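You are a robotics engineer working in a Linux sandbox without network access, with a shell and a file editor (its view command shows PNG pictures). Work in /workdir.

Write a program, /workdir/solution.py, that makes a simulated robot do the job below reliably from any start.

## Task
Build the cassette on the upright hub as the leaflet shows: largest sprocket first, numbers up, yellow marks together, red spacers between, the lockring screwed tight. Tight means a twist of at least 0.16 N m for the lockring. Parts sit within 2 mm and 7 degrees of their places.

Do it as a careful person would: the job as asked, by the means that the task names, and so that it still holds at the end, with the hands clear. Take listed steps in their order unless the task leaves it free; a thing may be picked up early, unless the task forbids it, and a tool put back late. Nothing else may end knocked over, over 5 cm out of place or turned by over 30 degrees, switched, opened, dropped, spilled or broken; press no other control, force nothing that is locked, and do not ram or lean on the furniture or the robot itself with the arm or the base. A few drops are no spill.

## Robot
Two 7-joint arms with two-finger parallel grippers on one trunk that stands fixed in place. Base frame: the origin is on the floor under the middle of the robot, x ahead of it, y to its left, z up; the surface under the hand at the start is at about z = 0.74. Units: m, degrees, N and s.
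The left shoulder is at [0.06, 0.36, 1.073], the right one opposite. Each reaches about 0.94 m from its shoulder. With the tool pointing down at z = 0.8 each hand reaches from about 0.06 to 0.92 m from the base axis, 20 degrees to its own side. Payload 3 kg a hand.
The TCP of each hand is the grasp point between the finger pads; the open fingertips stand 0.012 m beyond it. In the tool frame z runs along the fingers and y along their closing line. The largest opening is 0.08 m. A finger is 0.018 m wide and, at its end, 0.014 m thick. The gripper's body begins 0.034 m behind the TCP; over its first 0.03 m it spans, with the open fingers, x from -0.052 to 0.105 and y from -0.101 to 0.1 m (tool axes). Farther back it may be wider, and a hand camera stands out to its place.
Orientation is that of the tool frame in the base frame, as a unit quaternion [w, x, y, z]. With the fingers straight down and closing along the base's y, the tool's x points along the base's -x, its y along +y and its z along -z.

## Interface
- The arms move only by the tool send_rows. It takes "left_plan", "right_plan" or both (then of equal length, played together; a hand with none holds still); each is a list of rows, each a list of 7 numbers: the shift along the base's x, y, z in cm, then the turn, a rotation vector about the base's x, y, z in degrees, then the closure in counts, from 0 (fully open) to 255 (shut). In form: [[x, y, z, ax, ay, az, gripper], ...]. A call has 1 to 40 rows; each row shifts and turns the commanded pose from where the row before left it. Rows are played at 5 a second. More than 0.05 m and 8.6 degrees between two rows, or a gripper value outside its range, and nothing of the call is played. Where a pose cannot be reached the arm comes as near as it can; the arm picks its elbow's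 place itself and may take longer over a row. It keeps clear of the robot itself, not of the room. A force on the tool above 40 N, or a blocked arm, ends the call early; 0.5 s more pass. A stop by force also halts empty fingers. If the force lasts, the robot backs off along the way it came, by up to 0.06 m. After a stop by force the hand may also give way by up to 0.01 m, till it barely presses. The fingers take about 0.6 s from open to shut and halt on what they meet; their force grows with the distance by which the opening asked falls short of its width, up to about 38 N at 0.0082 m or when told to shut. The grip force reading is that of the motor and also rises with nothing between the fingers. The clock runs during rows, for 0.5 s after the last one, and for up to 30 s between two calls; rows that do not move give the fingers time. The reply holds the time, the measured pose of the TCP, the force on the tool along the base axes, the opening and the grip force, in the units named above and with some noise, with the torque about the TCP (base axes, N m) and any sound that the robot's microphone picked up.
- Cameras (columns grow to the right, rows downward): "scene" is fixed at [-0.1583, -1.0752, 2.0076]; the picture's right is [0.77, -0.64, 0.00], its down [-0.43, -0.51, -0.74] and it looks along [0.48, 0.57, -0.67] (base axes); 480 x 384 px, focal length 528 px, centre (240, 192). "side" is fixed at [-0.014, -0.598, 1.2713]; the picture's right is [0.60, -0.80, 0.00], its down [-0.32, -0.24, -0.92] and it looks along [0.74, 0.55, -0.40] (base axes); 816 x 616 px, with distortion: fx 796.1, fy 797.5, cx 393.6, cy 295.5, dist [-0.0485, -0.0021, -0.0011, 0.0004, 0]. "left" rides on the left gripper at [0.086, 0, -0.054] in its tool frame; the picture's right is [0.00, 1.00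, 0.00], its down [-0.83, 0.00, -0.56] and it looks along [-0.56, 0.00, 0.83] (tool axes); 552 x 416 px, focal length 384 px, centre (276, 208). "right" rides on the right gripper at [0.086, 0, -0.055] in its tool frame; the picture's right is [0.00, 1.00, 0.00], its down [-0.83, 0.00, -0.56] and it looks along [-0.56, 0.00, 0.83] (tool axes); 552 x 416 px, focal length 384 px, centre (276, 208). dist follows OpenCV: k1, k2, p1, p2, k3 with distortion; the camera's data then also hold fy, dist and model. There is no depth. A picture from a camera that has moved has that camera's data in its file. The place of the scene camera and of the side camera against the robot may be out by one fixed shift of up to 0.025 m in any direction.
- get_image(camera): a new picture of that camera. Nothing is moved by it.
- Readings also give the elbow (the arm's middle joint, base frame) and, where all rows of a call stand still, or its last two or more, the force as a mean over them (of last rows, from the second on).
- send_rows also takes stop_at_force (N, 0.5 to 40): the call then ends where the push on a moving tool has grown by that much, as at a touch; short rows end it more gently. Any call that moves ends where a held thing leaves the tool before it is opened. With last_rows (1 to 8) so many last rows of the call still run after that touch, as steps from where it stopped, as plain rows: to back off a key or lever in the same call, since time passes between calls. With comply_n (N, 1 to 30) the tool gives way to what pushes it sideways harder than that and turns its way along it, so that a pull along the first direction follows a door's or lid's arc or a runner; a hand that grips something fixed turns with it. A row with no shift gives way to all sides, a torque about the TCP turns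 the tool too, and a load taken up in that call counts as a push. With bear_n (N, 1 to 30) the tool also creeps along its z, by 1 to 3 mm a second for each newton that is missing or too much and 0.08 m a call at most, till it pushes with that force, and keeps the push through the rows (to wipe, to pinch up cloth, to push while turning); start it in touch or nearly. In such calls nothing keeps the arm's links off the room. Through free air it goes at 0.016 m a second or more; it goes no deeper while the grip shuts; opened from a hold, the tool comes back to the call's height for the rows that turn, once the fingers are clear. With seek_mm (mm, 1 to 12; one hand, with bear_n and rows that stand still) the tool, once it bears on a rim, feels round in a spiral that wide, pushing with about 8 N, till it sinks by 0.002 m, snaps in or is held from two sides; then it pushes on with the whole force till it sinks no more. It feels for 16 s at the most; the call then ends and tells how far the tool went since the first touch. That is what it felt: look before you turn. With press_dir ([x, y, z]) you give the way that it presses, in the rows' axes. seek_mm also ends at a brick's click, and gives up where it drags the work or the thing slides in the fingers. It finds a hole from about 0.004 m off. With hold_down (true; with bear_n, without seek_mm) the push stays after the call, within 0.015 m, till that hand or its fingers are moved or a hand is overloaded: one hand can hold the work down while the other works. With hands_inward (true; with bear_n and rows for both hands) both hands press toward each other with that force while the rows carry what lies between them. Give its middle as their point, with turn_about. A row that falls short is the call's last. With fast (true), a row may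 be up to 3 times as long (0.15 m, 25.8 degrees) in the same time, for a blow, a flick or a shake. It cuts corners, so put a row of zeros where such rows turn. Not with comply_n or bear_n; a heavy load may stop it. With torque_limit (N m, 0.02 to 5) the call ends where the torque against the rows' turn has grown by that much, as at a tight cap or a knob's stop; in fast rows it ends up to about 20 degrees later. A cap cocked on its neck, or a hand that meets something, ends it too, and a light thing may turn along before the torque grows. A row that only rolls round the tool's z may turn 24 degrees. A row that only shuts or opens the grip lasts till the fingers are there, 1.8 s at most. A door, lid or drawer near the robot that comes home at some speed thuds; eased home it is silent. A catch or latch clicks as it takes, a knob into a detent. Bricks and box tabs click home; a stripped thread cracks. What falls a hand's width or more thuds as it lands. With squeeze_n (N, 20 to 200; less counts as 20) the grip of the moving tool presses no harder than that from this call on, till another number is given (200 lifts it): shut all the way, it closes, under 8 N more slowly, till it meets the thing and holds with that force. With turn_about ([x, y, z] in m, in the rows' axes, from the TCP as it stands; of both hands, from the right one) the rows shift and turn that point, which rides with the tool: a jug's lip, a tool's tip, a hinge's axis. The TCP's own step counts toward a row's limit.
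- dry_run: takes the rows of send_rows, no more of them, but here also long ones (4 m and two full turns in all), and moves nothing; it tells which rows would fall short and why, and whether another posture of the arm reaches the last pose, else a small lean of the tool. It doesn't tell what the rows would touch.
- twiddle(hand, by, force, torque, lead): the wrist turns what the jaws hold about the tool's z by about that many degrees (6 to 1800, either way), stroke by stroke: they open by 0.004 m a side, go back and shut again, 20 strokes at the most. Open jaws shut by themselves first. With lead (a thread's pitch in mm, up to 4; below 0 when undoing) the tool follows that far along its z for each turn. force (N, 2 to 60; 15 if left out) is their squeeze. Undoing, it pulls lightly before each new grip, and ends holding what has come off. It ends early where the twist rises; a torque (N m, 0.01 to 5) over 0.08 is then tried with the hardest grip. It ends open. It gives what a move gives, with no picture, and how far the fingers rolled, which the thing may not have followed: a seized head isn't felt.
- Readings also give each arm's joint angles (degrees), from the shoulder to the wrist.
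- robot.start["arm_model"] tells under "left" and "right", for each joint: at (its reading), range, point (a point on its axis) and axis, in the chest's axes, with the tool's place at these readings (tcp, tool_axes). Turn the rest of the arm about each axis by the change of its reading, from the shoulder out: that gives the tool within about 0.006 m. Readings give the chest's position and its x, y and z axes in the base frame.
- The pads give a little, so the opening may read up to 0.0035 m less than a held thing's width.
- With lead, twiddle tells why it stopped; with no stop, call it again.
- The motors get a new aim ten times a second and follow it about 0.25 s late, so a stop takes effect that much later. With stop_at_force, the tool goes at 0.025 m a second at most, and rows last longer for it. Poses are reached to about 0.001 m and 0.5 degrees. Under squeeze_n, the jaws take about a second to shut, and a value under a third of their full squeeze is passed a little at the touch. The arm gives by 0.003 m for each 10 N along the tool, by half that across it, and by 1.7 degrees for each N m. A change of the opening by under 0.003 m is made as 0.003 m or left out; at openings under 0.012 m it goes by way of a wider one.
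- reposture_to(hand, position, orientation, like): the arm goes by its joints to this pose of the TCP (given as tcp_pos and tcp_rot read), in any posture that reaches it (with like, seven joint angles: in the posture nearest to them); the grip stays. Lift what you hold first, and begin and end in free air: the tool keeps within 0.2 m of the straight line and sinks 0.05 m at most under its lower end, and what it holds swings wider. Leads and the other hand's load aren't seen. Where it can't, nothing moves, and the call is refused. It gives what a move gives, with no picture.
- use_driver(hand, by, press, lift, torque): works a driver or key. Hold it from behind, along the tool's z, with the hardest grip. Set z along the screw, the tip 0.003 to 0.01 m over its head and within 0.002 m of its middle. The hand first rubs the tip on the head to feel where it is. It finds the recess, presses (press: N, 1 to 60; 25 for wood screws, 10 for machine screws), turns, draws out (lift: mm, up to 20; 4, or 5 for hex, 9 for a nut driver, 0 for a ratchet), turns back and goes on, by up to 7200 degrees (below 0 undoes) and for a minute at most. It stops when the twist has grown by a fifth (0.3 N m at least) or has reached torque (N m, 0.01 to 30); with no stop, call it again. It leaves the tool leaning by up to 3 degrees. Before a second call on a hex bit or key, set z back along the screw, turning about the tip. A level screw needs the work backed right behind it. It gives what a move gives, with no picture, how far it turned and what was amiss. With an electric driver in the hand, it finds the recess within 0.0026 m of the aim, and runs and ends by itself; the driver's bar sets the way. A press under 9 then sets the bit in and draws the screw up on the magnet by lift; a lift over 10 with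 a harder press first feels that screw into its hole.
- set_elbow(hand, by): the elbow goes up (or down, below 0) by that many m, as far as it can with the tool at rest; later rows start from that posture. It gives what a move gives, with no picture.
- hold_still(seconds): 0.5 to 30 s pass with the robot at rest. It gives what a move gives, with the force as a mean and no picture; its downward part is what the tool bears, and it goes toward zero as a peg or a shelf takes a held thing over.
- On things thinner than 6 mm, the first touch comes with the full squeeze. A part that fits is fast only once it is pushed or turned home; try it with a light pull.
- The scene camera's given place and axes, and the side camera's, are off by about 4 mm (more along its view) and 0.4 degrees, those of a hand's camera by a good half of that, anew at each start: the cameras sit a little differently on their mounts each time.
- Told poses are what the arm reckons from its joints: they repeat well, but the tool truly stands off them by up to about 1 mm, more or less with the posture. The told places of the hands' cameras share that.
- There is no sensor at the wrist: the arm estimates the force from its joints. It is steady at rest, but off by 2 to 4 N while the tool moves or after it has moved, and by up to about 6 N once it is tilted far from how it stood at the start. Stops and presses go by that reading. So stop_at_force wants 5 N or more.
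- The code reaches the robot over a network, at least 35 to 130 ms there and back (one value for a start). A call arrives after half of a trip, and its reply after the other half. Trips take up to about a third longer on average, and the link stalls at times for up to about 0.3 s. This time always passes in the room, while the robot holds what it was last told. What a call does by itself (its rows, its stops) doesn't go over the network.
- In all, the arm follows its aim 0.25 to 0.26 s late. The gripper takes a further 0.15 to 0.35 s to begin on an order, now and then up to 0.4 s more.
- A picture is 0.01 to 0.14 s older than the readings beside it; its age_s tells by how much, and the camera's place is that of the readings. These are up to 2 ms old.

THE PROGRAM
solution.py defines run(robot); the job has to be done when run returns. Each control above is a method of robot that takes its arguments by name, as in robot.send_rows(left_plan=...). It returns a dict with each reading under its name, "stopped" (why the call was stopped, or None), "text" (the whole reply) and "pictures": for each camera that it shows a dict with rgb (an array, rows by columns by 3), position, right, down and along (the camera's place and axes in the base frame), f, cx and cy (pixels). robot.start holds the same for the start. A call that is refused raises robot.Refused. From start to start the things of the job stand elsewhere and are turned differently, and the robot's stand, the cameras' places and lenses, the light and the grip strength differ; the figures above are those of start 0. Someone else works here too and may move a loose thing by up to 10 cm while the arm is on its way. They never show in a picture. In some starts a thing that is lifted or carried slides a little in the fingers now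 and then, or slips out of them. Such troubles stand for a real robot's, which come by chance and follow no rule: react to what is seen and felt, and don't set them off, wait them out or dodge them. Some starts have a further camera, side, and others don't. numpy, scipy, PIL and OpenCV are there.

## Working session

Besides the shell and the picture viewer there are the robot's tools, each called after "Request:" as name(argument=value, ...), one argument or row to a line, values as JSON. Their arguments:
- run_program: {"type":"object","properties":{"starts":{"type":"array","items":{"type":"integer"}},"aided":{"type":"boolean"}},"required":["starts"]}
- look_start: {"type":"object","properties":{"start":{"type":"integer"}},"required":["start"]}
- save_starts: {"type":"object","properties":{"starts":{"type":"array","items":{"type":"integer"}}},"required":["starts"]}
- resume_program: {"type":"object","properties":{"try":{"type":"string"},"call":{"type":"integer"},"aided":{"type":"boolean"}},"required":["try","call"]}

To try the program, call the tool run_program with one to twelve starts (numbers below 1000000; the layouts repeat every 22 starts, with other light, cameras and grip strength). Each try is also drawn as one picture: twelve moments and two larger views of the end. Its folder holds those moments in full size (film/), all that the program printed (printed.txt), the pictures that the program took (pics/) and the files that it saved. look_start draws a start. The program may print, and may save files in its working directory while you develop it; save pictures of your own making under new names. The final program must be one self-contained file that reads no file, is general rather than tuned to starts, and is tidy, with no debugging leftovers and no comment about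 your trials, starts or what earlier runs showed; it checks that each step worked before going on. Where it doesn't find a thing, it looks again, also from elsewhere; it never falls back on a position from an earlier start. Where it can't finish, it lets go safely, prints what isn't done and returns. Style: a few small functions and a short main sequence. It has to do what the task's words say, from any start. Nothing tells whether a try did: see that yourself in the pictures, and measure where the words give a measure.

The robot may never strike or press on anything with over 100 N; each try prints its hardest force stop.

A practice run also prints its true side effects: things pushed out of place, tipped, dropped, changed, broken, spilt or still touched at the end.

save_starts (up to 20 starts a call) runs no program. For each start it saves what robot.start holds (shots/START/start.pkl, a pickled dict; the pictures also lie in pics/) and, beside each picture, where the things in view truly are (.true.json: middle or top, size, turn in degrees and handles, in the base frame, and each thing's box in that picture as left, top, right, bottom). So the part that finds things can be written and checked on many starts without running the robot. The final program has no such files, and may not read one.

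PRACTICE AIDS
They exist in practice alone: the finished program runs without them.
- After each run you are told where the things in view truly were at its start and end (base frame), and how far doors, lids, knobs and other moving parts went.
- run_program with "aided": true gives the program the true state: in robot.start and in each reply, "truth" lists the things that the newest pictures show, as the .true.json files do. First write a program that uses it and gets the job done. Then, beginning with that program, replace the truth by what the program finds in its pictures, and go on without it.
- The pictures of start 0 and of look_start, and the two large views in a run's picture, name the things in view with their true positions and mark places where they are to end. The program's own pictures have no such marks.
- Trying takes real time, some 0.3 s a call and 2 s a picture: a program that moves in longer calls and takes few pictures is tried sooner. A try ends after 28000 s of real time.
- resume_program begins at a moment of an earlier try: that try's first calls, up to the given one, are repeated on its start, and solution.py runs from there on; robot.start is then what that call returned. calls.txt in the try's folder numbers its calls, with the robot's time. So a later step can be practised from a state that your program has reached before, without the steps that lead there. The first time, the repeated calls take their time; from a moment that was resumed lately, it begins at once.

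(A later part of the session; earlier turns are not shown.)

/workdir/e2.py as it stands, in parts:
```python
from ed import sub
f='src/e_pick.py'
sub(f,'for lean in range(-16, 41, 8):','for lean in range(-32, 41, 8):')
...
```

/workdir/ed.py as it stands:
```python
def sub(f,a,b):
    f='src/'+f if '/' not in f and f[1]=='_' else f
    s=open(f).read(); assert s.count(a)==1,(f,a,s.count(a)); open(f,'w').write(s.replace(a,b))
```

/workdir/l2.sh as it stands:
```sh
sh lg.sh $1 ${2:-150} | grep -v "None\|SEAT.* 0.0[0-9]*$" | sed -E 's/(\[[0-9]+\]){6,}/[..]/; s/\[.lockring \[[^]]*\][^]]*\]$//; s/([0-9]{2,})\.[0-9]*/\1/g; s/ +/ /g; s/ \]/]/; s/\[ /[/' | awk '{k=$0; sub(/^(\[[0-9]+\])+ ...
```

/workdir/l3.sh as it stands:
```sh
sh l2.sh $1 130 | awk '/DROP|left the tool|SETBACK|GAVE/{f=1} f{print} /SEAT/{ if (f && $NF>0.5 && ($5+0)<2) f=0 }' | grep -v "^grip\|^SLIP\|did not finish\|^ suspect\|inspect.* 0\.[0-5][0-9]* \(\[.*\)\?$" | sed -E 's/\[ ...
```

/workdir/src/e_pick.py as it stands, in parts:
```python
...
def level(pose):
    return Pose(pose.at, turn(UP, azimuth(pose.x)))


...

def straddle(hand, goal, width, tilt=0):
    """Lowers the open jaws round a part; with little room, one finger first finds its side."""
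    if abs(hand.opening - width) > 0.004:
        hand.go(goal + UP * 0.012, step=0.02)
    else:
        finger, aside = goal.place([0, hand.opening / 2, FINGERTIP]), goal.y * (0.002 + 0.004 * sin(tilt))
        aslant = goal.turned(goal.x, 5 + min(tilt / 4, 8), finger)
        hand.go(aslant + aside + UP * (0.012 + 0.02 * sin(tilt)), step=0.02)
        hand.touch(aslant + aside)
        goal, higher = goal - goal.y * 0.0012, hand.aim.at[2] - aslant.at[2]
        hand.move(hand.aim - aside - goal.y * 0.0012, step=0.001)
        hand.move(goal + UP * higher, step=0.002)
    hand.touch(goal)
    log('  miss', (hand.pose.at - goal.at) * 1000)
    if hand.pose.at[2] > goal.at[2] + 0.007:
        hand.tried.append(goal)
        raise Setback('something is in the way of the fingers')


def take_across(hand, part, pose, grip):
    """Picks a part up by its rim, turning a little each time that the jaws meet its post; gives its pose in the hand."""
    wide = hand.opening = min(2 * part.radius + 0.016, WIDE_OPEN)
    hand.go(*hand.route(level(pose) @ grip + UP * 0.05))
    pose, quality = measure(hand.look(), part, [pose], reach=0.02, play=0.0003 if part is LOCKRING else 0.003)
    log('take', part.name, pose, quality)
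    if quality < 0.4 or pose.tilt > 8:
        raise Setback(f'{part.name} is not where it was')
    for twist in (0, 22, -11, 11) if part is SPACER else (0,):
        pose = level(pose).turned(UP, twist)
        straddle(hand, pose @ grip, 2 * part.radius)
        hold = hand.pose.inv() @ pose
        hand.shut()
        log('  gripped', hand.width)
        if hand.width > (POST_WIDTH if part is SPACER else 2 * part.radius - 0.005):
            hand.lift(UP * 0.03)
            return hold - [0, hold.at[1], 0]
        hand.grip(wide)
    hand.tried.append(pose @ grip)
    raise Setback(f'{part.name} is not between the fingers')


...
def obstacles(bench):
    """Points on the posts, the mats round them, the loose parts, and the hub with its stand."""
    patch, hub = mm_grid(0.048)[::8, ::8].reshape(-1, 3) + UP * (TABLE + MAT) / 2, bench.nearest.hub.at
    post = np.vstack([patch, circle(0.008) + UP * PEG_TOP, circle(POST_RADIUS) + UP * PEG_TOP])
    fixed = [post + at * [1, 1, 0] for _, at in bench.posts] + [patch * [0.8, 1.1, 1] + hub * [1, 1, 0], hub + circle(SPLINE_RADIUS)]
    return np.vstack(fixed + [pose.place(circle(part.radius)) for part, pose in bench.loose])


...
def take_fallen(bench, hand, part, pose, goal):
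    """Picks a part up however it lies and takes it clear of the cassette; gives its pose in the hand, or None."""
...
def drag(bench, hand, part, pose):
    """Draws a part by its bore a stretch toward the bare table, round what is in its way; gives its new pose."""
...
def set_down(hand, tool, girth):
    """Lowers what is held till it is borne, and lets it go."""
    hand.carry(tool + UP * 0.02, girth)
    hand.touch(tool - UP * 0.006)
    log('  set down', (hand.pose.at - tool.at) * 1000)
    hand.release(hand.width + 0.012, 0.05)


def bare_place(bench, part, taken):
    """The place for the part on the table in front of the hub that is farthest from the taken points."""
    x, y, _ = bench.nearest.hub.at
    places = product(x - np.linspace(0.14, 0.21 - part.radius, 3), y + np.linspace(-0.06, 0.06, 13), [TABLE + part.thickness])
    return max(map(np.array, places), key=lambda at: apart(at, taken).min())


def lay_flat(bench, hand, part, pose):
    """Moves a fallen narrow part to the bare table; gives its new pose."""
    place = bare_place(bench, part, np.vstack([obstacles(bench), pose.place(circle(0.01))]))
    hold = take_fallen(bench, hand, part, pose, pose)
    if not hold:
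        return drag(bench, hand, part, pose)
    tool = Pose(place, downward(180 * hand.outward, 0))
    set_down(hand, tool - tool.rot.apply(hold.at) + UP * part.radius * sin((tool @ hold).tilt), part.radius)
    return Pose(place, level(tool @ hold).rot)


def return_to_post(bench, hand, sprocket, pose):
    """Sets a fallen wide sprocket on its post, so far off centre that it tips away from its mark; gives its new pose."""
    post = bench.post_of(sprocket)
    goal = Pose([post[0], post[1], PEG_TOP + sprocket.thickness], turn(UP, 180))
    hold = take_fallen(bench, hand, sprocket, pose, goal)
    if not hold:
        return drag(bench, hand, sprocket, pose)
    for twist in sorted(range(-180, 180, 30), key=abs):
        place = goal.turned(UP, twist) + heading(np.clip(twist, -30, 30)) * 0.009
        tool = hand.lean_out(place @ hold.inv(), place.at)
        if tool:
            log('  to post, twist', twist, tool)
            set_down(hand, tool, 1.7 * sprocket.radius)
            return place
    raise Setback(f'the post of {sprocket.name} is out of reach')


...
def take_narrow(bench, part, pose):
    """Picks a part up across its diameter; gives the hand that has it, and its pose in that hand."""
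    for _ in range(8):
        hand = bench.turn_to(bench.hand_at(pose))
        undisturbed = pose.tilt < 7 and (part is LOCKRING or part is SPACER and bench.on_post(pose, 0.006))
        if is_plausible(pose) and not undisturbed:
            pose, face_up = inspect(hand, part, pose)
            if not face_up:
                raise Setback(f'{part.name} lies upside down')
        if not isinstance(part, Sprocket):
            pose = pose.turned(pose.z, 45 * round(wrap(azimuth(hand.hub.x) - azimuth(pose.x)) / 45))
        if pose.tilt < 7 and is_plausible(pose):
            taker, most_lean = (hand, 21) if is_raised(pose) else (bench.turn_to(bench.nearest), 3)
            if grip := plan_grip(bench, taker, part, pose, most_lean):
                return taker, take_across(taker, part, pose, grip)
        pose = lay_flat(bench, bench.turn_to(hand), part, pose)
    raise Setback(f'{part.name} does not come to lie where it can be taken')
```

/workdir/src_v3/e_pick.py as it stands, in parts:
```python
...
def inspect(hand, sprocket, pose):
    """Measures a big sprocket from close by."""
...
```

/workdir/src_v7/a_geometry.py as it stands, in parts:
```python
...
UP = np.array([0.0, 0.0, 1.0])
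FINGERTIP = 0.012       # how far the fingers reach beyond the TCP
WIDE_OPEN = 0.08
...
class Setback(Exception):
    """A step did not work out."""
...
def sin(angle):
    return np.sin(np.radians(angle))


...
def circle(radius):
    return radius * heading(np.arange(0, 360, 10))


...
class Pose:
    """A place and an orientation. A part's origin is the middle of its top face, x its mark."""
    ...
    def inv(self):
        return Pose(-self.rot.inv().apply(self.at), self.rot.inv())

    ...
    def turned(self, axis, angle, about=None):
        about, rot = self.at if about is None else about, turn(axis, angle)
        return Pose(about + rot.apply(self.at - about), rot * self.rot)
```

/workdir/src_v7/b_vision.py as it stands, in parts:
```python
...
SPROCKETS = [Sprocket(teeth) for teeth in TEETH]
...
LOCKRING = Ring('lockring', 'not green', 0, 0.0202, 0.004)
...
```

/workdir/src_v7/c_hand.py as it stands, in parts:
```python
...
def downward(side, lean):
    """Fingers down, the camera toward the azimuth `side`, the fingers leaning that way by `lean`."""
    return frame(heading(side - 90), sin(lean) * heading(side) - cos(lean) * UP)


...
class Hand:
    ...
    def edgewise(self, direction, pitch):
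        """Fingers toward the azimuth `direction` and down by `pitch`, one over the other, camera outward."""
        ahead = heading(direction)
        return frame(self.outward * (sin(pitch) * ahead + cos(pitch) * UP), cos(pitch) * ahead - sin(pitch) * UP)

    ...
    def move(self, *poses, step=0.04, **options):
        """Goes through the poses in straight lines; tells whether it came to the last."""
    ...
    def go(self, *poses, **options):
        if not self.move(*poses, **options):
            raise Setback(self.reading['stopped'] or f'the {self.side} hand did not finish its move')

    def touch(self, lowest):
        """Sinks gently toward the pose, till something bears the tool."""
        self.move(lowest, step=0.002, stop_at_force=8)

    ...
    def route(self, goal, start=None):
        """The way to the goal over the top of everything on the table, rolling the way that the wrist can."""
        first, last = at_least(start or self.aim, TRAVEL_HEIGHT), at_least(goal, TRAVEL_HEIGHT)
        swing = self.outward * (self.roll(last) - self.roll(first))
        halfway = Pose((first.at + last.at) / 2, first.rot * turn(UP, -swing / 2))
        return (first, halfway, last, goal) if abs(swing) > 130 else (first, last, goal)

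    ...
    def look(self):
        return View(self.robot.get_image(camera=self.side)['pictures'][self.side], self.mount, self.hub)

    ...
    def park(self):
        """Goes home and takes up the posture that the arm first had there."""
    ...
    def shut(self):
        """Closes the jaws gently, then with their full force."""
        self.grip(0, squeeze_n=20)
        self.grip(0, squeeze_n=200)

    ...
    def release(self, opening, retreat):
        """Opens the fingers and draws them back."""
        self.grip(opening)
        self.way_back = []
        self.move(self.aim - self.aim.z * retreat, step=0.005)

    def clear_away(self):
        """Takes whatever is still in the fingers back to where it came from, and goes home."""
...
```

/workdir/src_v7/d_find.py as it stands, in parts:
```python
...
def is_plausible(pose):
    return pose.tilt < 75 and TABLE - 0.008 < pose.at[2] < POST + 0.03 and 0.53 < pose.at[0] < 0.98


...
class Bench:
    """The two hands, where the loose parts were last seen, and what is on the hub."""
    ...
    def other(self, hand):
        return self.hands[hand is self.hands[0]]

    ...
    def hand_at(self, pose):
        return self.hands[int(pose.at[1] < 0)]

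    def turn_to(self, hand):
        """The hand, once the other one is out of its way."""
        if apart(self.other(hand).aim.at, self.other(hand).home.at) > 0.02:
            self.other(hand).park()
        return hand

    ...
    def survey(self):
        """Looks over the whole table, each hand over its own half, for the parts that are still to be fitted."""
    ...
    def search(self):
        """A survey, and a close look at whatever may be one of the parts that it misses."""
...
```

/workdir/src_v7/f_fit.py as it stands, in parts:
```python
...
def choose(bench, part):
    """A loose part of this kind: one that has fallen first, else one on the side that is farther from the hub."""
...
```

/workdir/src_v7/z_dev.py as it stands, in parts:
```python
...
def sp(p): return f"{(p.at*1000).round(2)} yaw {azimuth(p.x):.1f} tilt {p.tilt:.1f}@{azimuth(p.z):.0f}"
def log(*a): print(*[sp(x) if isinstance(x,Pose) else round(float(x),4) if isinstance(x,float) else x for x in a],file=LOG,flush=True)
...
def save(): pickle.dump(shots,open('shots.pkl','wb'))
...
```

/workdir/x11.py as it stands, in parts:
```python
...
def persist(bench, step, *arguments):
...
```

Request:
run_program(
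  starts=[15,16,17,18],
)

```text
start 15: the program ran to its end; ended at 2452 s after 1256 calls; force stops 2, the hardest at 40 N; side effects: none; picture: runs/052_start15/film.png
truly, at the start (base frame, m): cassette sprocket middle [0.819, 0.371, 0.775], turned -67.0 degrees; cassette sprocket middle [0.825, 0.211, 0.775], turned -66.0 degrees; cassette sprocket middle [0.693, 0.394, 0.775], turned -87.0 degrees; cassette sprocket middle [0.697, 0.288, 0.775], turned -103.0 degrees; cassette sprocket middle [0.701, 0.176, 0.775], turned -119.0 degrees; spacer ring middle [0.596, 0.385, 0.775], turned -88.0 degrees; spacer ring middle [0.598, 0.31, 0.775], turned -88.0 degrees; spacer ring middle [0.601, 0.235, 0.775], turned -88.0 degrees; spacer ring middle [0.604, 0.16, 0.775], turned -88.0 degrees; cassette sprocket middle [0.869, -0.189, 0.775], turned -99.0 degrees; cassette sprocket middle [0.868, -0.349, 0.775], turned -97.0 degrees; cassette sprocket middle [0.738, -0.198, 0.775], turned -122.0 degrees; cassette sprocket middle [0.743, -0.338, 0.775], turned -122.0 degrees; spacer ring middle [0.647, -0.155, 0.775], turned -91.0 degrees; spacer ring middle [0.646, -0.23, 0.775], turned -91.0 degrees; spacer ring middle [0.645, -0.305, 0.775], turned -91.0 degrees
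truly, at the end (base frame, m): cassette sprocket middle [0.768, 0.035, 0.865], turned -90.0 degrees; cassette sprocket middle [0.768, 0.035, 0.878], turned -90.0 degrees; cassette sprocket middle [0.768, 0.035, 0.899], turned -90.0 degrees; cassette sprocket middle [0.768, 0.035, 0.886], turned -90.0 degrees; cassette sprocket middle [0.768, 0.035, 0.894], turned -90.0 degrees; spacer ring middle [0.768, 0.035, 0.897], turned -94.0 degrees; spacer ring middle [0.768, 0.035, 0.888], turned -45.0 degrees; spacer ring middle [0.768, 0.035, 0.884], turned -90.0 degrees; spacer ring middle [0.768, 0.035, 0.892], turned -95.0 degrees; cassette sprocket middle [0.768, 0.035, 0.874], turned -90.0 degrees; cassette sprocket middle [0.768, 0.035, 0.869], turned -90.0 degrees; cassette sprocket middle [0.768, 0.035, 0.882], turned -90.0 degrees; cassette sprocket middle [0.768, 0.035, 0.89], turned -90.0 degrees; spacer ring middle [0.768, 0.035, 0.876], turned -91.0 degrees; spacer ring middle [0.768, 0.035, 0.871], turned -91.0 degrees; spacer ring middle [0.768, 0.035, 0.88], turned -85.0 degrees
A part has slipped from the left hand
A part has slipped from the left hand
A part has slipped from the right hand
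A part has slipped from the left hand
A part has slipped from the left hand
A part has slipped from the left hand
A part has slipped from the left hand

start 16: the program ran to its end; ended at 3186 s after 1618 calls; force stops 0; side effects: none; picture: runs/052_start16/film.png
truly, at the start (base frame, m): cassette sprocket middle [0.87, 0.392, 0.775], turned -69.0 degrees; cassette sprocket middle [0.868, 0.232, 0.775], turned -69.0 degrees; cassette sprocket middle [0.746, 0.422, 0.775], turned -90.0 degrees; cassette sprocket middle [0.744, 0.316, 0.775], turned -106.0 degrees; cassette sprocket middle [0.743, 0.204, 0.775], turned -122.0 degrees; spacer ring middle [0.648, 0.418, 0.775], turned -91.0 degrees; spacer ring middle [0.647, 0.343, 0.775], turned -91.0 degrees; spacer ring middle [0.646, 0.268, 0.775], turned -91.0 degrees; spacer ring middle [0.644, 0.193, 0.775], turned -91.0 degrees; cassette sprocket middle [0.825, -0.228, 0.775], turned -90.0 degrees; cassette sprocket middle [0.849, -0.386, 0.775], turned -88.0 degrees; cassette sprocket middle [0.697, -0.257, 0.775], turned -113.0 degrees; cassette sprocket middle [0.724, -0.395, 0.775], turned -113.0 degrees; spacer ring middle [0.6, -0.229, 0.775], turned -81.0 degrees; spacer ring middle [0.611, -0.303, 0.775], turned -81.0 degrees; spacer ring middle [0.622, -0.377, 0.775], turned -81.0 degrees
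truly, at the end (base frame, m): cassette sprocket middle [0.768, -0.015, 0.865], turned -90.0 degrees; cassette sprocket middle [0.768, -0.015, 0.878], turned -90.0 degrees; cassette sprocket middle [0.768, -0.015, 0.895], turned -91.0 degrees; cassette sprocket middle [0.768, -0.015, 0.886], turned -90.0 degrees; cassette sprocket middle [0.76, 0.122, 0.747], turned 106.0 degrees; spacer ring middle [0.768, -0.015, 0.871], turned -95.0 degrees; spacer ring middle [0.768, -0.015, 0.88], turned -95.0 degrees; spacer ring middle [0.768, -0.015, 0.876], turned -85.0 degrees; spacer ring middle [0.768, -0.015, 0.867], turned -72.0 degrees; cassette sprocket middle [0.769, -0.015, 0.874], turned -90.0 degrees; cassette sprocket middle [0.768, -0.015, 0.869], turned -90.0 degrees; cassette sprocket middle [0.768, -0.015, 0.882], turned -90.0 degrees; cassette sprocket middle [0.778, -0.172, 0.751], turned 103.0 degrees; spacer ring middle [0.768, -0.015, 0.888], turned -85.0 degrees; spacer ring middle [0.768, -0.015, 0.893], turned -75.0 degrees; spacer ring middle [0.768, -0.015, 0.884], turned -96.0 degrees
A part has slipped from the right hand
A part has slipped from the left hand
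A part has slipped from the right hand
A part has slipped from the right hand
A part has slipped from the right hand
A part has slipped from the left hand
A part has slipped from the left hand
A part has slipped from the right hand

start 17: the program ran to its end; ended at 3176 s after 1559 calls; force stops 2, the hardest at 40 N; side effects: none; picture: runs/052_start17/film.png
truly, at the start (base frame, m): cassette sprocket middle [0.846, 0.386, 0.775], turned -74.0 degrees; cassette sprocket middle [0.831, 0.227, 0.775], turned -74.0 degrees; cassette sprocket middle [0.725, 0.426, 0.775], turned -95.0 degrees; cassette sprocket middle [0.714, 0.321, 0.775], turned -111.0 degrees; cassette sprocket middle [0.703, 0.209, 0.775], turned -127.0 degrees; spacer ring middle [0.627, 0.43, 0.775], turned -96.0 degrees; spacer ring middle [0.619, 0.356, 0.775], turned -96.0 degrees; spacer ring middle [0.612, 0.281, 0.775], turned -96.0 degrees; spacer ring middle [0.605, 0.206, 0.775], turned -96.0 degrees; cassette sprocket middle [0.864, -0.239, 0.775], turned -102.0 degrees; cassette sprocket middle [0.853, -0.398, 0.775], turned -100.0 degrees; cassette sprocket middle [0.733, -0.24, 0.775], turned -126.0 degrees; cassette sprocket middle [0.729, -0.38, 0.775], turned -125.0 degrees; spacer ring middle [0.644, -0.191, 0.775], turned -94.0 degrees; spacer ring middle [0.639, -0.266, 0.775], turned -94.0 degrees; spacer ring middle [0.634, -0.341, 0.775], turned -94.0 degrees
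truly, at the end (base frame, m): cassette sprocket middle [0.768, -0.015, 0.865], turned -90.0 degrees; cassette sprocket middle [0.768, -0.015, 0.878], turned -91.0 degrees; cassette sprocket middle [0.768, -0.015, 0.895], turned -90.0 degrees; cassette sprocket middle [0.755, 0.108, 0.746], turned -78.0 degrees; cassette sprocket middle [0.768, -0.015, 0.891], turned -90.0 degrees; spacer ring middle [0.768, -0.015, 0.876], turned -88.0 degrees; spacer ring middle [0.768, -0.015, 0.867], turned -89.0 degrees; spacer ring middle [0.768, -0.015, 0.871], turned -90.0 degrees; spacer ring middle [0.768, -0.015, 0.88], turned -91.0 degrees; cassette sprocket middle [0.768, -0.015, 0.874], turned -89.0 degrees; cassette sprocket middle [0.768, -0.015, 0.869], turned -90.0 degrees; cassette sprocket middle [0.768, -0.015, 0.882], turned -89.0 degrees; cassette sprocket middle [0.763, -0.115, 0.746], turned 115.0 degrees; spacer ring middle [0.768, -0.015, 0.887], turned 37.0 degrees; spacer ring middle [0.768, -0.015, 0.889], turned -33.0 degrees; spacer ring middle [0.768, -0.015, 0.893], turned -100.0 degrees
A part has slipped from the left hand
A part has slipped from the right hand
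A part has slipped from the right hand
A part has slipped from the right hand
A part has slipped from the left hand
A part has slipped from the left hand
A part has slipped from the right hand

start 18: the program ran to its end; ended at 3534 s after 1816 calls; force stops 0; side effects: none; picture: runs/052_start18/film.png
truly, at the start (base frame, m): cassette sprocket middle [0.854, 0.335, 0.775], turned -76.0 degrees; cassette sprocket middle [0.833, 0.177, 0.775], turned -76.0 degrees; cassette sprocket middle [0.734, 0.38, 0.775], turned -97.0 degrees; cassette sprocket middle [0.72, 0.275, 0.775], turned -113.0 degrees; cassette sprocket middle [0.705, 0.164, 0.775], turned -129.0 degrees; spacer ring middle [0.637, 0.388, 0.775], turned -98.0 degrees; spacer ring middle [0.626, 0.313, 0.775], turned -98.0 degrees; spacer ring middle [0.616, 0.239, 0.775], turned -98.0 degrees; spacer ring middle [0.606, 0.165, 0.775], turned -98.0 degrees; cassette sprocket middle [0.866, -0.244, 0.775], turned -104.0 degrees; cassette sprocket middle [0.85, -0.404, 0.775], turned -102.0 degrees; cassette sprocket middle [0.734, -0.242, 0.775], turned -127.0 degrees; cassette sprocket middle [0.727, -0.381, 0.775], turned -127.0 degrees; spacer ring middle [0.647, -0.19, 0.775], turned -96.0 degrees; spacer ring middle [0.64, -0.265, 0.775], turned -96.0 degrees; spacer ring middle [0.632, -0.339, 0.775], turned -96.0 degrees
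truly, at the end (base frame, m): cassette sprocket middle [0.769, -0.015, 0.865], turned -90.0 degrees; cassette sprocket middle [0.768, -0.015, 0.878], turned -90.0 degrees; cassette sprocket middle [0.768, -0.015, 0.893], turned -91.0 degrees; cassette sprocket middle [0.768, -0.015, 0.886], turned -91.0 degrees; cassette sprocket middle [0.753, 0.085, 0.749], turned 141.0 degrees; spacer ring middle [0.768, -0.015, 0.867], turned -91.0 degrees; spacer ring middle [0.768, -0.015, 0.871], turned -89.0 degrees; spacer ring middle [0.768, -0.015, 0.876], turned -90.0 degrees; spacer ring middle [0.768, -0.015, 0.88], turned -90.0 degrees; cassette sprocket middle [0.768, -0.015, 0.874], turned -90.0 degrees; cassette sprocket middle [0.768, -0.015, 0.869], turned -90.0 degrees; cassette sprocket middle [0.768, -0.015, 0.882], turned -89.0 degrees; cassette sprocket middle [0.753, -0.13, 0.748], turned -88.0 degrees; spacer ring middle [0.768, -0.015, 0.888], turned -180.0 degrees; spacer ring middle [0.768, -0.015, 0.884], turned -89.0 degrees; spacer ring middle [0.747, -0.054, 0.761], turned -25.0 degrees
A part has slipped from the left hand
A part has slipped from the right hand
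A part has slipped from the right hand
A part has slipped from the right hand
A part has slipped from the left hand
A part has slipped from the left hand
A part has slipped from the right hand
```

```bash
cd /workdir; sh l3.sh 052_start16 | grep -v "survey missing\|^=====" | awk '/DROP.*/{n++} n>=4' | head -90
```

```text
DROP right [699 -234 819] 4.2 t179@-178
[204]inspect spacer [683 -295 753] 0.0 t1.1@-54 1.0 
[205]take spacer [683 -295 753] 180 t0.4@-80 0.5
 gripped 0.0401
 reached [0.16 -0.25 -5.4] -0.1 t0.2@-172 release -0.0089
[208]SEAT spacer [-0.66 0.19 -1.3] 0.0 t1.0 47 0.94
DROP left [767 -14 926] 5.7 t176@7
[219]inspect S14 [760 122 749] -9.7 t12@-92 1.0 [0.]
[223]inspect S14 [759 122 749] -9.6 t12@-92 1.0 [0.]
SETBACK S14 lies upside down
[235]inspect S14 [760 122 749] -9.6 t12@-92 1.0 [0.]
[239]inspect S14 [760 122 749] -9.6 t12@-92 1.0 [0.]
SETBACK S14 lies upside down
[251]inspect S14 [760 122 749] -9.7 t12@-92 1.0 [0.]
[255]inspect S14 [759 122 748] -9.6 t12@-91 1.0 [0.]
SETBACK S14 lies upside down
[267]inspect S14 [760 122 748] -9.6 t11@-91 1.0 [0.]
[271]inspect S14 [759 122 749] -9.6 t12@-92 1.0 [0.]
GAVE UP S14 S14 lies upside down
[275]take spacer [610 -303 777] 180 t0.9@-176 0.8
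 gripped 0.0398
 reached [0.32 -0.29 -4.9] -0.0 t0.4@65 release -0.0048
[278]SEAT spacer [-0.37 0.06 -1.8] 0.2 t0.5 117 0.89
DROP left [756 222 820] 6.3 t176@7
[289]inspect S12 [752 278 765] -179 t28@-80 1.0 [108]
[290]inspect S12 [752 278 765] -179 t28@-80 1.0 [111]
fallen grip [752 278 770] -80 t180@-0 hits 0 0
 gripped 0.0535 0.0539
 set down [1.9 -0.68 -4.4]
[291]inspect S12 [586 44 742] 75 t0.3@-160 1.0 [87]
[292]take S12 [586 43 741] 75 t0.2@-148 1.0
 gripped 0.0532
 reached [-0.32 -0.37 -3.3] -0.1 t0.4@103 release -0.0057
 right t=2550 [767 -14 906] F[-0.9, -1.5, 3.6] w0.0531 SEEK [-0.0003, 0.0002, -0.003] it sa
 reached [0.23 -0.09 -5.9] -0.9 t0.7@-156 release -0.0057
[299]SEAT S12 [0.07 0.08 0.18] -0.9 t0.4 -156 0.78
DROP right [710 -23 926] 179 t179@180
fallen grip [675 -29 754] -167 t164@12 hits 0 0
 gripped 0.0399 0.0404
 set down [0.8 -0.06 2.2]
[309]take lockring [572 35 744] 167 t3.6@-179 0.7667
 gripped 0.0385
ring [-0.52 -0.25 4.9] 0.1 t0.5@114
[310]SEAT lockring [7.3 -1.1 8.9] -0.1 t13 -4 0.87
SETBACK the lockring does not stand on the thread
[319]SEAT lockring [7.2 -0.98 9.2] -1.4 t11 1 0.8
[320]astray [-7.1 1.1 8.2] 179 t6.0@177 0.95
fallen grip [772 -17 916] 19 t172@20 hits 0 0
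 gripped 0.0398 0.0404
 set down [1.5 0.34 0.05]
[321]take lockring [573 -44 743] 159 t4.7@-80 0.1333
SETBACK lockring is not where it was
[330]take lockring [619 -104 748] 179 t3.8@49 0.7
 gripped 0.039
ring [0.14 0.26 6.5] 0.3 t0.1@-67
[331]SEAT lockring [-0.15 0.29 8.2] 0.4 t2.8 6 0.83
TW 0.0082 [0.66 0.56 7.7] 
TW 0.0072 [0.86 0.76 7.1] 
TW 0.0062 [0.36 0.16 4.7] 
TW 0.0052 [0.46 0.26 4.8] 
TW 0.0042 [0.86 0.56 2.8] 
TW 0.0032 [-0.34 0.16 2.8] 
TW 0.0024 [0.66 0.76 2.7] the twist at the wrist rose to the torque asked for
[332]SEAT lockring [-0.45 -0.06 2.7] 0.3 t1.0 37 0.87
SETBACK the lockring is not tight
[341]SEAT lockring [-0.35 -0.07 3.0] 0.1 t1.0 43 0.88
TW 0.0027 [0.36 -0.04 2.4] the twist at the wrist rose to the torque asked for
[343]SEAT lockring [-0.46 -0.15 2.8] -0.0 t1.2 -18 0.77
GAVE UP lockring the lockring is not tight
END
```

```bash
cd /workdir && sh l3.sh 052_start17 | grep -v "survey missing\|^=====" | head -110
```

```text
DROP left [767 -15 915] 6.0 t177@8
[111]inspect S18 [722 175 771] 1.2 t29@-58 0.9888 [0.]
[115]inspect S18 [722 175 772] 1.2 t29@-58 0.9775 [0.]
SETBACK S18 lies upside down
[127]inspect S18 [722 175 771] 1.2 t29@-58 0.9888 [0.]
[131]inspect S18 [722 175 772] 1.2 t29@-58 0.9775 [0.]
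SETBACK S18 lies upside down
[143]inspect S18 [722 175 772] 1.2 t29@-59 0.9767 [0.]
[147]inspect S18 [722 175 771] 1.2 t29@-58 0.9775 [0.]
SETBACK S18 lies upside down
[159]inspect S18 [722 176 771] 1.2 t29@-58 0.9944 [0.]
[163]inspect S14 [701 206 779] 157 t5.1@-79 0.817 [102]
[164]inspect S18 [722 175 772] 1.2 t29@-58 0.9775 [0.]
GAVE UP S18 S18 lies upside down
[168]take spacer [643 -190 776] 176 t0.4@169 0.7583
 gripped 0.0405
DROP right [766 -14 915] -0.0 t179@-104
[177]inspect spacer [675 -160 753] 0.0 t4.1@-10 1.0 
[178]take spacer [675 -160 752] -180 t0.2@-36 0.775
 gripped 0.0401
 reached [0.14 -0.17 -4.8] -0.2 t0.1@127 release -0.0133
[182]SEAT spacer [-0.4 0.06 -2.0] 0.0 t0.5 138 0.92
DROP right [768 -15 927] 6.0 t179@93
[193]inspect S16 [762 -114 747] 1.9 t9.2@86 1.0 [0.]
[196]inspect S16 [762 -114 747] 1.9 t8.8@84 1.0 [0.]
SETBACK S16 lies upside down
[207]inspect S16 [762 -114 747] 1.9 t9.2@85 1.0 [0.]
[210]inspect S16 [762 -114 747] 1.9 t8.9@86 1.0 [0.]
SETBACK S16 lies upside down
[221]inspect S16 [762 -113 748] 1.9 t9.1@84 1.0 [0.]
[224]inspect S16 [762 -114 747] 1.9 t9.1@86 1.0 [0.]
SETBACK S16 lies upside down
[235]inspect S16 [762 -113 747] 1.8 t8.9@84 1.0 [0.]
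GAVE UP S16 S16 lies upside down
[238]take spacer [638 -265 777] 176 t0.5@167 0.7583
 gripped 0.0405
DROP right [666 -209 819] -3.0 t179@-128
[247]inspect spacer [632 -340 777] -0.0 t2.9@16 1.0 
[248]inspect spacer [637 -241 767] 0.1 t49@89 0.9333 
[249]twins [637 -242 767] 0.1 t49@89 0.97 [ 637 -245 768] yaw -179 tilt 49@-92 0.86
[250]inspect spacer [637 -241 767] 0.0 t49@89 0.925 
[251]twins [638 -241 767] -0.1 t49@89 0.97 [ 638 -245 767] yaw -179 tilt 48@-91 0.94
fallen grip [638 -242 775] 89 t180@0 hits 0 0
 gripped 0.0377 0.041
 set down [2.1 -0.07 -1.5]
[252]inspect spacer [584 45 743] 0.0 t1.3@-74 1.0 
[253]take spacer [582 46 743] -180 t0.1@55 0.8917
 right t=2145 [583 46 752] F[-1.2, 0.5, 1.4] w0.0428 the force on the tool passed its limit
 gripped 0.0374
 gripped 0.0405
 reached [-0.12 -0.26 -4.9] -0.4 t0.2@58 release -0.0104
[258]SEAT spacer [-0.55 0.36 -1.5] 0.1 t2.0 -169 0.88
DROP left [739 79 927] 136 t176@-43
[269]inspect S14 [735 97 748] 168 t8.1@-105 0.8385 [96]
fallen grip [735 95 756] 75 t164@-105 hits 0 0
 gripped 0.0605 0.0619
 set down [0.25 -0.92 -5.6]
[270]inspect S14 [589 45 742] -89 t1.0@131 1.0 [84]
[271]take S14 [588 46 741] -88 t0.2@70 1.0
 gripped 0.0609
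 reached [0.19 -0.2 -4.9] 0.2 t0.3@128 release -0.0099
[274]SEAT S14 [0.22 0.03 -0.19] 0.2 t0.3 38 0.69
DROP left [731 358 820] 141 t177@-39
[290]inspect S12 [736 412 770] 161 t40@-53 1.0 [147]
[291]inspect S12 [736 412 770] 162 t40@-53 0.9825 [134]
fallen grip [735 413 773] 126 t180@0 hits 0 0
 gripped 0.053 0.0539
 set down [0.22 -0.35 0.17]
[292]inspect S12 [579 45 742] -148 t0.5@151 1.0 [116]
[293]take S12 [577 45 742] -148 t0.1@4 1.0
 right t=2570 [578 46 752] F[-0.3, 0.1, 1.2] w0.0534 the force on the tool passed its limit
 right t=2571 [578 45 752] F[-0.6, -0.1, 1.0] w0.053 the held thing left the tool
 gripped 0.053
 reached [0.03 0.13 -5.9] -0.2 t0.3@-164 release -0.0057
[296]SEAT S12 [0.11 -0.25 -0.16] -0.2 t1.1 -17 0.77
DROP right [767 -14 924] 179 t179@-0
[306]SEAT lockring [-0.63 -0.09 7.7] 0.4 t1.6 0 0.82
TW 0.008 [0.47 -0.71 7.8] 
TW 0.007 [1.0 -0.21 5.7] 
TW 0.006 [0.97 -0.31 4.8] 
TW 0.005 [0.37 -1.3 5.] 
TW 0.004 [1.0 -0.31 3.6] 
TW 0.003 [0.97 -0.31 2.5] 
TW 0.0024 [0.47 -0.91 2.7] the twist at the wrist rose to the torque asked for
[308]SEAT lockring [-0.81 -0.04 2.0] 0.8 t0.7 16 0.97
SETBACK the lockring is not tight
[317]SEAT lockring [-0.81 -0.09 2.2] -1.0 t0.9 -113 0.97
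TW 0.0024 [0.77 -0.31 1.9] the twist at the wrist rose to the torque asked for
[319]SEAT lockring [-0.86 -0.02 1.9] 1.0 t0.1 -27 0.98
SETBACK the lockring is not tight
[328]SEAT lockring [-0.95 0.01 1.8] 1.3 t0.8 95 0.93
SETBACK the lockring is not tight
[339]SEAT lockring [-0.64 -0.04 2.7] 1.2 t0.7 131 0.97
TW 0.0026 [1.4 0.39 3.3] the twist at the wrist rose to the torque asked for
[341]SEAT lockring [-0.71 -0.04 2.3] 1.1 t0.4 92 1.0
GAVE UP lockring the lockring is not tight
END
```

```bash
cd /workdir && sh l3.sh 052_start16 | grep -v "survey missing\|^=====" | awk '/DROP.*/{n++} n==3' | head -40; echo; sh l3.sh 052_start18 | grep -v "survey missing\|^=====" | awk '/DROP.*/{n++} n>=3' | head -100
```

```text
DROP right [766 -14 915] 6.1 t179@-24
[155]inspect S16 [777 -172 751] -9.5 t0.3@178 1.0 [0.]
SETBACK S16 lies upside down
[167]inspect S16 [777 -172 751] -9.5 t0.2@143 1.0 [0.]
SETBACK S16 lies upside down
[179]inspect S16 [777 -172 751] -9.4 t0.3@180 1.0 [0.]
SETBACK S16 lies upside down
[191]inspect S16 [777 -172 751] -9.5 t0.2@-149 1.0 [0.]
GAVE UP S16 S16 lies upside down
[195]take spacer [633 -451 777] -171 t1.0@-169 0.7833
 gripped 0.0403

DROP right [768 -14 925] 5.8 t179@-121
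[188]inspect S16 [753 -129 748] 1.8 t10@85 1.0 [0.]
[191]inspect S16 [752 -129 748] 1.7 t10@85 1.0 [0.]
SETBACK S16 lies upside down
[202]inspect S16 [752 -129 748] 1.7 t10@84 1.0 [0.]
[205]inspect S16 [752 -129 748] 1.7 t10@84 0.9946 [0.]
SETBACK S16 lies upside down
[216]inspect S16 [753 -129 748] 1.7 t10@84 1.0 [0.]
[219]inspect S16 [752 -129 748] 1.8 t10@84 1.0 [0.]
SETBACK S16 lies upside down
[230]inspect S16 [752 -129 748] 1.8 t10@85 1.0 [0.]
[233]inspect S16 [753 -129 748] 1.7 t10@85 1.0 [0.]
GAVE UP S16 S16 lies upside down
[236]take spacer [632 -338 776] 173 t0.8@142 0.8333
 gripped 0.04
DROP right [755 -43 925] -1.0 t179@-72
[245]inspect spacer [624 -413 777] -0.0 t0.8@26 1.0 
[246]inspect spacer [745 -53 761] -5.5 t40@-132 0.95 
[247]twins [746 -53 761] -6.4 t40@-133 0.94 [745 -54 761] yaw -134 tilt 63@-17 0.11
[248]inspect spacer [746 -53 760] -6.1 t39@-132 0.925 
[249]twins [746 -53 761] -6.9 t39@-133 0.94 [744 -54 760] yaw -129 tilt 62@-12 0.09
drag [-50 0. 0.]
SETBACK spacer is out of reach
[258]inspect spacer [624 -413 777] -0.0 t1.3@8 1.0 
[259]inspect spacer [745 -52 761] -5.6 t40@-132 0.95 
[260]twins [746 -53 761] -6.7 t40@-134 0.93 [746 -54 761] yaw -134 tilt 62@-18 0.10
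[261]inspect spacer [746 -53 761] -6.3 t40@-133 0.925 
[262]twins [746 -53 761] -6.9 t40@-133 0.94 [746 -54 760] yaw -134 tilt 62@-17 0.07
drag [-50 0. 0.]
SETBACK spacer is out of reach
[271]inspect spacer [624 -413 776] -0.0 t1.3@26 1.0 
[272]inspect spacer [746 -53 761] -5.7 t40@-133 0.9417 
[273]twins [746 -53 761] -6.3 t40@-133 0.93 [742 -54 761] yaw -130 tilt 62@-14 0.08
[274]inspect spacer [745 -53 761] -6.0 t40@-132 0.9583 
[275]twins [746 -53 761] -6.8 t40@-133 0.94 [742 -54 760] yaw -133 tilt 62@-16 0.07
drag [-50 0. 0.]
SETBACK spacer is out of reach
[284]inspect spacer [624 -413 776] -0.0 t1.2@11 1.0 
[285]inspect spacer [746 -53 761] -5.6 t40@-133 0.9583 
[286]twins [746 -53 761] -5.5 t40@-133 0.92 [744 -54 763] yaw -129 tilt 62@-12 0.07
[287]inspect spacer [745 -53 761] -5.4 t40@-132 0.9333 
[288]twins [746 -53 761] -6.7 t40@-134 0.91 [748 -54 760] yaw -132 tilt 61@-15 0.07
drag [-50 0. 0.]
GAVE UP spacer spacer is out of reach
[289]inspect S14 [705 164 776] 141 t0.0@32 1.0 [113]
[290]take S14 [705 165 776] 141 t0.0@-8 1.0
 gripped 0.061
DROP left [769 -13 917] 126 t176@-53
[299]inspect S14 [754 85 750] -1.5 t15@-97 1.0 [0.]
[303]inspect S14 [754 85 750] -1.5 t15@-97 1.0 [0.]
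SETBACK S14 lies upside down
[315]inspect S14 [754 85 750] -1.5 t15@-97 1.0 [0.]
[318]inspect S14 [753 85 751] -1.6 t15@-98 1.0 [0.]
SETBACK S14 lies upside down
[329]inspect S14 [754 85 750] -1.6 t14@-98 1.0 [0.]
[332]inspect S14 [754 85 750] -1.6 t14@-99 1.0 [0.]
SETBACK S14 lies upside down
[343]inspect S14 [754 85 750] -1.5 t15@-98 1.0 [0.]
[347]inspect S14 [753 85 751] -1.5 t15@-96 1.0 [0.]
GAVE UP S14 S14 lies upside down
[350]take spacer [624 -413 777] -180 t1.2@156 0.8
 gripped 0.0398
 reached [0.28 0.28 -5.3] -0.0 t0.2@-101 release -0.0079
[353]SEAT spacer [-0.02 -0.03 -0.73] -0.1 t0.9 163 0.93
DROP left [741 316 820] 140 t177@-44
[364]inspect S12 [735 381 776] 173 t0.5@-73 1.0 [107]
[365]take S12 [735 381 776] 173 t0.2@18 1.0
 gripped 0.0531
 reached [0.38 0.18 -6.4] -0.2 t0.2@66 release -0.0083
[369]SEAT S12 [-0.38 -0.3 -0.16] -0.3 t0.5 -2 0.74
DROP right [768 -14 927] 180 t179@90
[382]SEAT lockring [-0.62 -0.03 11] 0.3 t0.4 90 0.72
TW 0.0112 [0.55 -0.99 10] 
TW 0.0102 [0.15 -1.4 10] 
TW 0.0092 [0.05 -1.1 8.1] 
TW 0.0082 [0.25 -0.69 7.1] 
TW 0.0072 [0.35 -0.89 6.1] 
TW 0.0062 [0.45 -0.99 5.] the twist at the wrist rose to the torque asked for
[384]SEAT lockring [-0.26 -0.19 5.8] 1.0 t1.2 40 0.78
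SETBACK the lockring is not tight
[396]SEAT lockring [-0.16 -0.16 6.3] 0.3 t1.0 130 0.8
TW 0.0062 [0.75 -0.69 7.2] the twist at the wrist rose to the torque asked for
[398]SEAT lockring [-0.35 -0.18 5.7] 0.0 t0.1 15 0.9
SETBACK the lockring is not tight
[407]SEAT lockring [-0.38 -0.16 5.6] 1.1 t0.7 51 0.83
TW 0.0058 [0.45 -0.09 5.7] the twist at the wrist rose to the torque asked for
[409]SEAT lockring [-0.37 -0.15 5.6] 0.6 t1.3 27 0.78
SETBACK the lockring is not tight
[418]SEAT lockring [-0.33 -0.13 5.9] 0.2 t0.7 67 0.82
TW 0.006 [0.45 -0.59 5.8] the twist at the wrist rose to the torque asked for
[420]SEAT lockring [-0.27 -0.07 6.0] 0.2 t0.9 93 0.83
GAVE UP lockring the lockring is not tight
END
```

```bash
cd /workdir && rm -rf src_v8 && cp -r src src_v8 && cat > e3.py <<'E'
from ed import sub
f='src/e_pick.py'
s=open(f).read()
a=s.index('def straddle');b=s.index('def take_across')
s=s[:a]+'''def straddle(hand, goal, width, tilt=0, up=UP):
    """Lowers the open jaws round a part; with little room, one finger first finds its side."""
    if abs(hand.opening - width) > 0.004:
        hand.go(goal + up * 0.012, step=0.02)
    else:
        finger, aside = goal.place([0, hand.opening / 2, FINGERTIP]), goal.y * (0.002 + 0.004 * sin(tilt))
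        aslant = goal.turned(goal.x, 5 + min(tilt / 4, 8), finger)
        hand.go(aslant + aside + up * (0.012 + 0.02 * sin(tilt)), step=0.02)
        hand.touch(aslant + aside)
        goal, higher = goal - goal.y * 0.0012, (hand.aim.at - aslant.at) @ up
        hand.move(hand.aim - aside - goal.y * 0.0012, step=0.001)
        hand.move(goal + up * higher, step=0.002)
    hand.touch(goal)
    log('  miss', (hand.pose.at - goal.at) * 1000)
    if (hand.pose.at - goal.at) @ up > 0.007:
        hand.tried.append(goal)
        raise Setback('something is in the way of the fingers')


'''+s[b:]
a=s.index('def lay_flat');b=s.index('def return_to_post')
s=s[:a]+'''def hand_over(giver, taker, part, hold):
    """Passes a part to the other hand, which takes it from its other face; gives its pose in that hand."""
    upright, offer = (Pose(giver.hub.at + [-0.14, 0, 0.09], downward(90 * giver.outward, lean)) for lean in (0, -90))
    giver.go(*giver.route(upright), offer)
    pose = (giver.pose @ hold - offer.z * -part.thickness).turned(offer.y, 180) + (taker.hub.at - giver.hub.at)
    take = Pose(pose.at, taker.edgewise(90 * giver.outward, 0)) @ Pose(UP * (0.008 - FINGERTIP))
    taker.opening = min(2 * part.radius + 0.016, WIDE_OPEN)
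    taker.go(take - take.z * 0.15, take - take.z * 0.04)
    log('  handover', giver.reading[giver.side + '_joint angles'], taker.reading[taker.side + '_joint angles']); taker.look()
    straddle(taker, take, 2 * part.radius, up=-take.z)
    taker.shut()
    log('  taken', taker.width); taker.look()
    if taker.width < 2 * part.radius - 0.005:
        taker.release(0, 0.1)
        raise Setback(f'{part.name} was not handed over')
    taker.way_back, taker.least_width = giver.way_back, giver.least_width
    giver.release(2 * part.radius + 0.016, 0.08)
    giver.go(upright - offer.z * 0.25)
    giver.park()
    taker.go(Pose(upright.at, downward(0, 0)))
    return take.inv() @ pose


def lay_flat(bench, hand, part, pose, face_up):
    """Moves a fallen narrow part to the bare table, turning it over if need be; gives its new pose."""
    place = bare_place(bench, part, np.vstack([obstacles(bench), pose.place(circle(0.01))]))
    hold = take_fallen(bench, hand, part, pose, pose)
    if not hold:
        return drag(bench, hand, part, pose)
    if not face_up and hold.tilt > 175:
        hand, hold = bench.other(hand), hand_over(hand, bench.other(hand), part, hold)
    tool = Pose(place, downward(180 * hand.outward, 0))
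    set_down(hand, tool - tool.rot.apply(hold.at) + UP * part.radius * sin((tool @ hold).tilt), part.radius)
    return Pose(place, level(tool @ hold).rot)


'''+s[b:]
open(f,'w').write(s)
sub(f,"- offer.z * -part.thickness","+ offer.z * part.thickness")
sub(f,'''        if is_plausible(pose) and not undisturbed:
            pose, face_up = inspect(hand, part, pose)
            if not face_up:
                raise Setback(f'{part.name} lies upside down')
''','''        pose, face_up = inspect(hand, part, pose) if is_plausible(pose) and not undisturbed else (pose, True)
''')
sub(f,"        if pose.tilt < 7 and is_plausible(pose):\n","        if face_up and pose.tilt < 7 and is_plausible(pose):\n")
sub(f,"lay_flat(bench, bench.turn_to(hand), part, pose)","lay_flat(bench, bench.turn_to(hand), part, pose, face_up)")
E
python e3.py && cat > x12.py <<'E'

def run(robot):
    b=Bench(robot)
    try:
        persist(b,Bench.prepare)
        for part in SPROCKETS[5:]+[LOCKRING]:
            pose=choose(b,part);hand=b.turn_to(b.hand_at(pose))
            try:
                if part is not LOCKRING: pose,_=inspect(hand,part,pose)
                log('DROP flip')
                pose=lay_flat(b,hand,part,pose,False)
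            except Setback as e:
                log('SETBACK',e);[h.look() for h in b.hands];b.clear_away();b.search();continue
            b.loose.append((part,pose))
            if part is LOCKRING:
                h=b.turn_to(b.nearest);inspect(h,part,pose);h.go(*h.route(Pose(pose.at+UP*.058,downward(180,0))));h.look();h.park();b.survey();log(*[sp(q) for p,q in b.loose if p is LOCKRING])
            else:
                b.to_fit.remove(part);b.to_fit.insert(0,part);persist(b,fit,part)
        log('END')
    finally: save()
E
python mk.py x12.py
```

```text
(no output)
```

Request:
run_program(
  starts=[1],
)

```text
start 1: the program ran to its end; ended at 1064 s after 502 calls; force stops 0; side effects: none; picture: runs/053_start1/film.png
truly, at the start (base frame, m): cassette sprocket middle [0.873, 0.459, 0.775], turned -70.0 degrees; cassette sprocket middle [0.868, 0.299, 0.775], turned -70.0 degrees; cassette sprocket middle [0.749, 0.491, 0.775], turned -91.0 degrees; cassette sprocket middle [0.745, 0.385, 0.775], turned -107.0 degrees; cassette sprocket middle [0.742, 0.273, 0.775], turned -123.0 degrees; spacer ring middle [0.65, 0.489, 0.775], turned -92.0 degrees; spacer ring middle [0.648, 0.414, 0.775], turned -92.0 degrees; spacer ring middle [0.646, 0.339, 0.775], turned -92.0 degrees; spacer ring middle [0.644, 0.264, 0.775], turned -92.0 degrees; cassette sprocket middle [0.863, -0.127, 0.775], turned -95.0 degrees; cassette sprocket middle [0.871, -0.287, 0.775], turned -93.0 degrees; cassette sprocket middle [0.733, -0.144, 0.775], turned -119.0 degrees; cassette sprocket middle [0.746, -0.283, 0.775], turned -119.0 degrees; spacer ring middle [0.639, -0.106, 0.775], turned -87.0 degrees; spacer ring middle [0.643, -0.181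, 0.775], turned -87.0 degrees; spacer ring middle [0.646, -0.256, 0.775], turned -87.0 degrees
truly, at the end (base frame, m): cassette sprocket middle [0.873, 0.459, 0.775], turned -70.0 degrees; cassette sprocket middle [0.868, 0.299, 0.775], turned -70.0 degrees; cassette sprocket middle [0.678, 0.138, 0.743], turned -62.0 degrees; cassette sprocket middle [0.687, 0.124, 0.741], turned 80.0 degrees; cassette sprocket middle [0.624, 0.084, 0.741], turned 52.0 degrees; spacer ring middle [0.65, 0.489, 0.775], turned -92.0 degrees; spacer ring middle [0.648, 0.414, 0.775], turned -92.0 degrees; spacer ring middle [0.646, 0.339, 0.775], turned -92.0 degrees; spacer ring middle [0.644, 0.264, 0.775], turned -92.0 degrees; cassette sprocket middle [0.863, -0.127, 0.775], turned -95.0 degrees; cassette sprocket middle [0.871, -0.287, 0.775], turned -93.0 degrees; cassette sprocket middle [0.733, -0.144, 0.775], turned -119.0 degrees; cassette sprocket middle [0.747, -0.283, 0.775], turned -119.0 degrees; spacer ring middle [0.639, -0.106, 0.775], turned -87.0 degrees; spacer ring middle [0.643, -0.181, 0.775], turned -87.0 degrees; spacer ring middle [0.646, -0.256, 0.775], turned -87.0 degrees
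A part has slipped from the left hand
```

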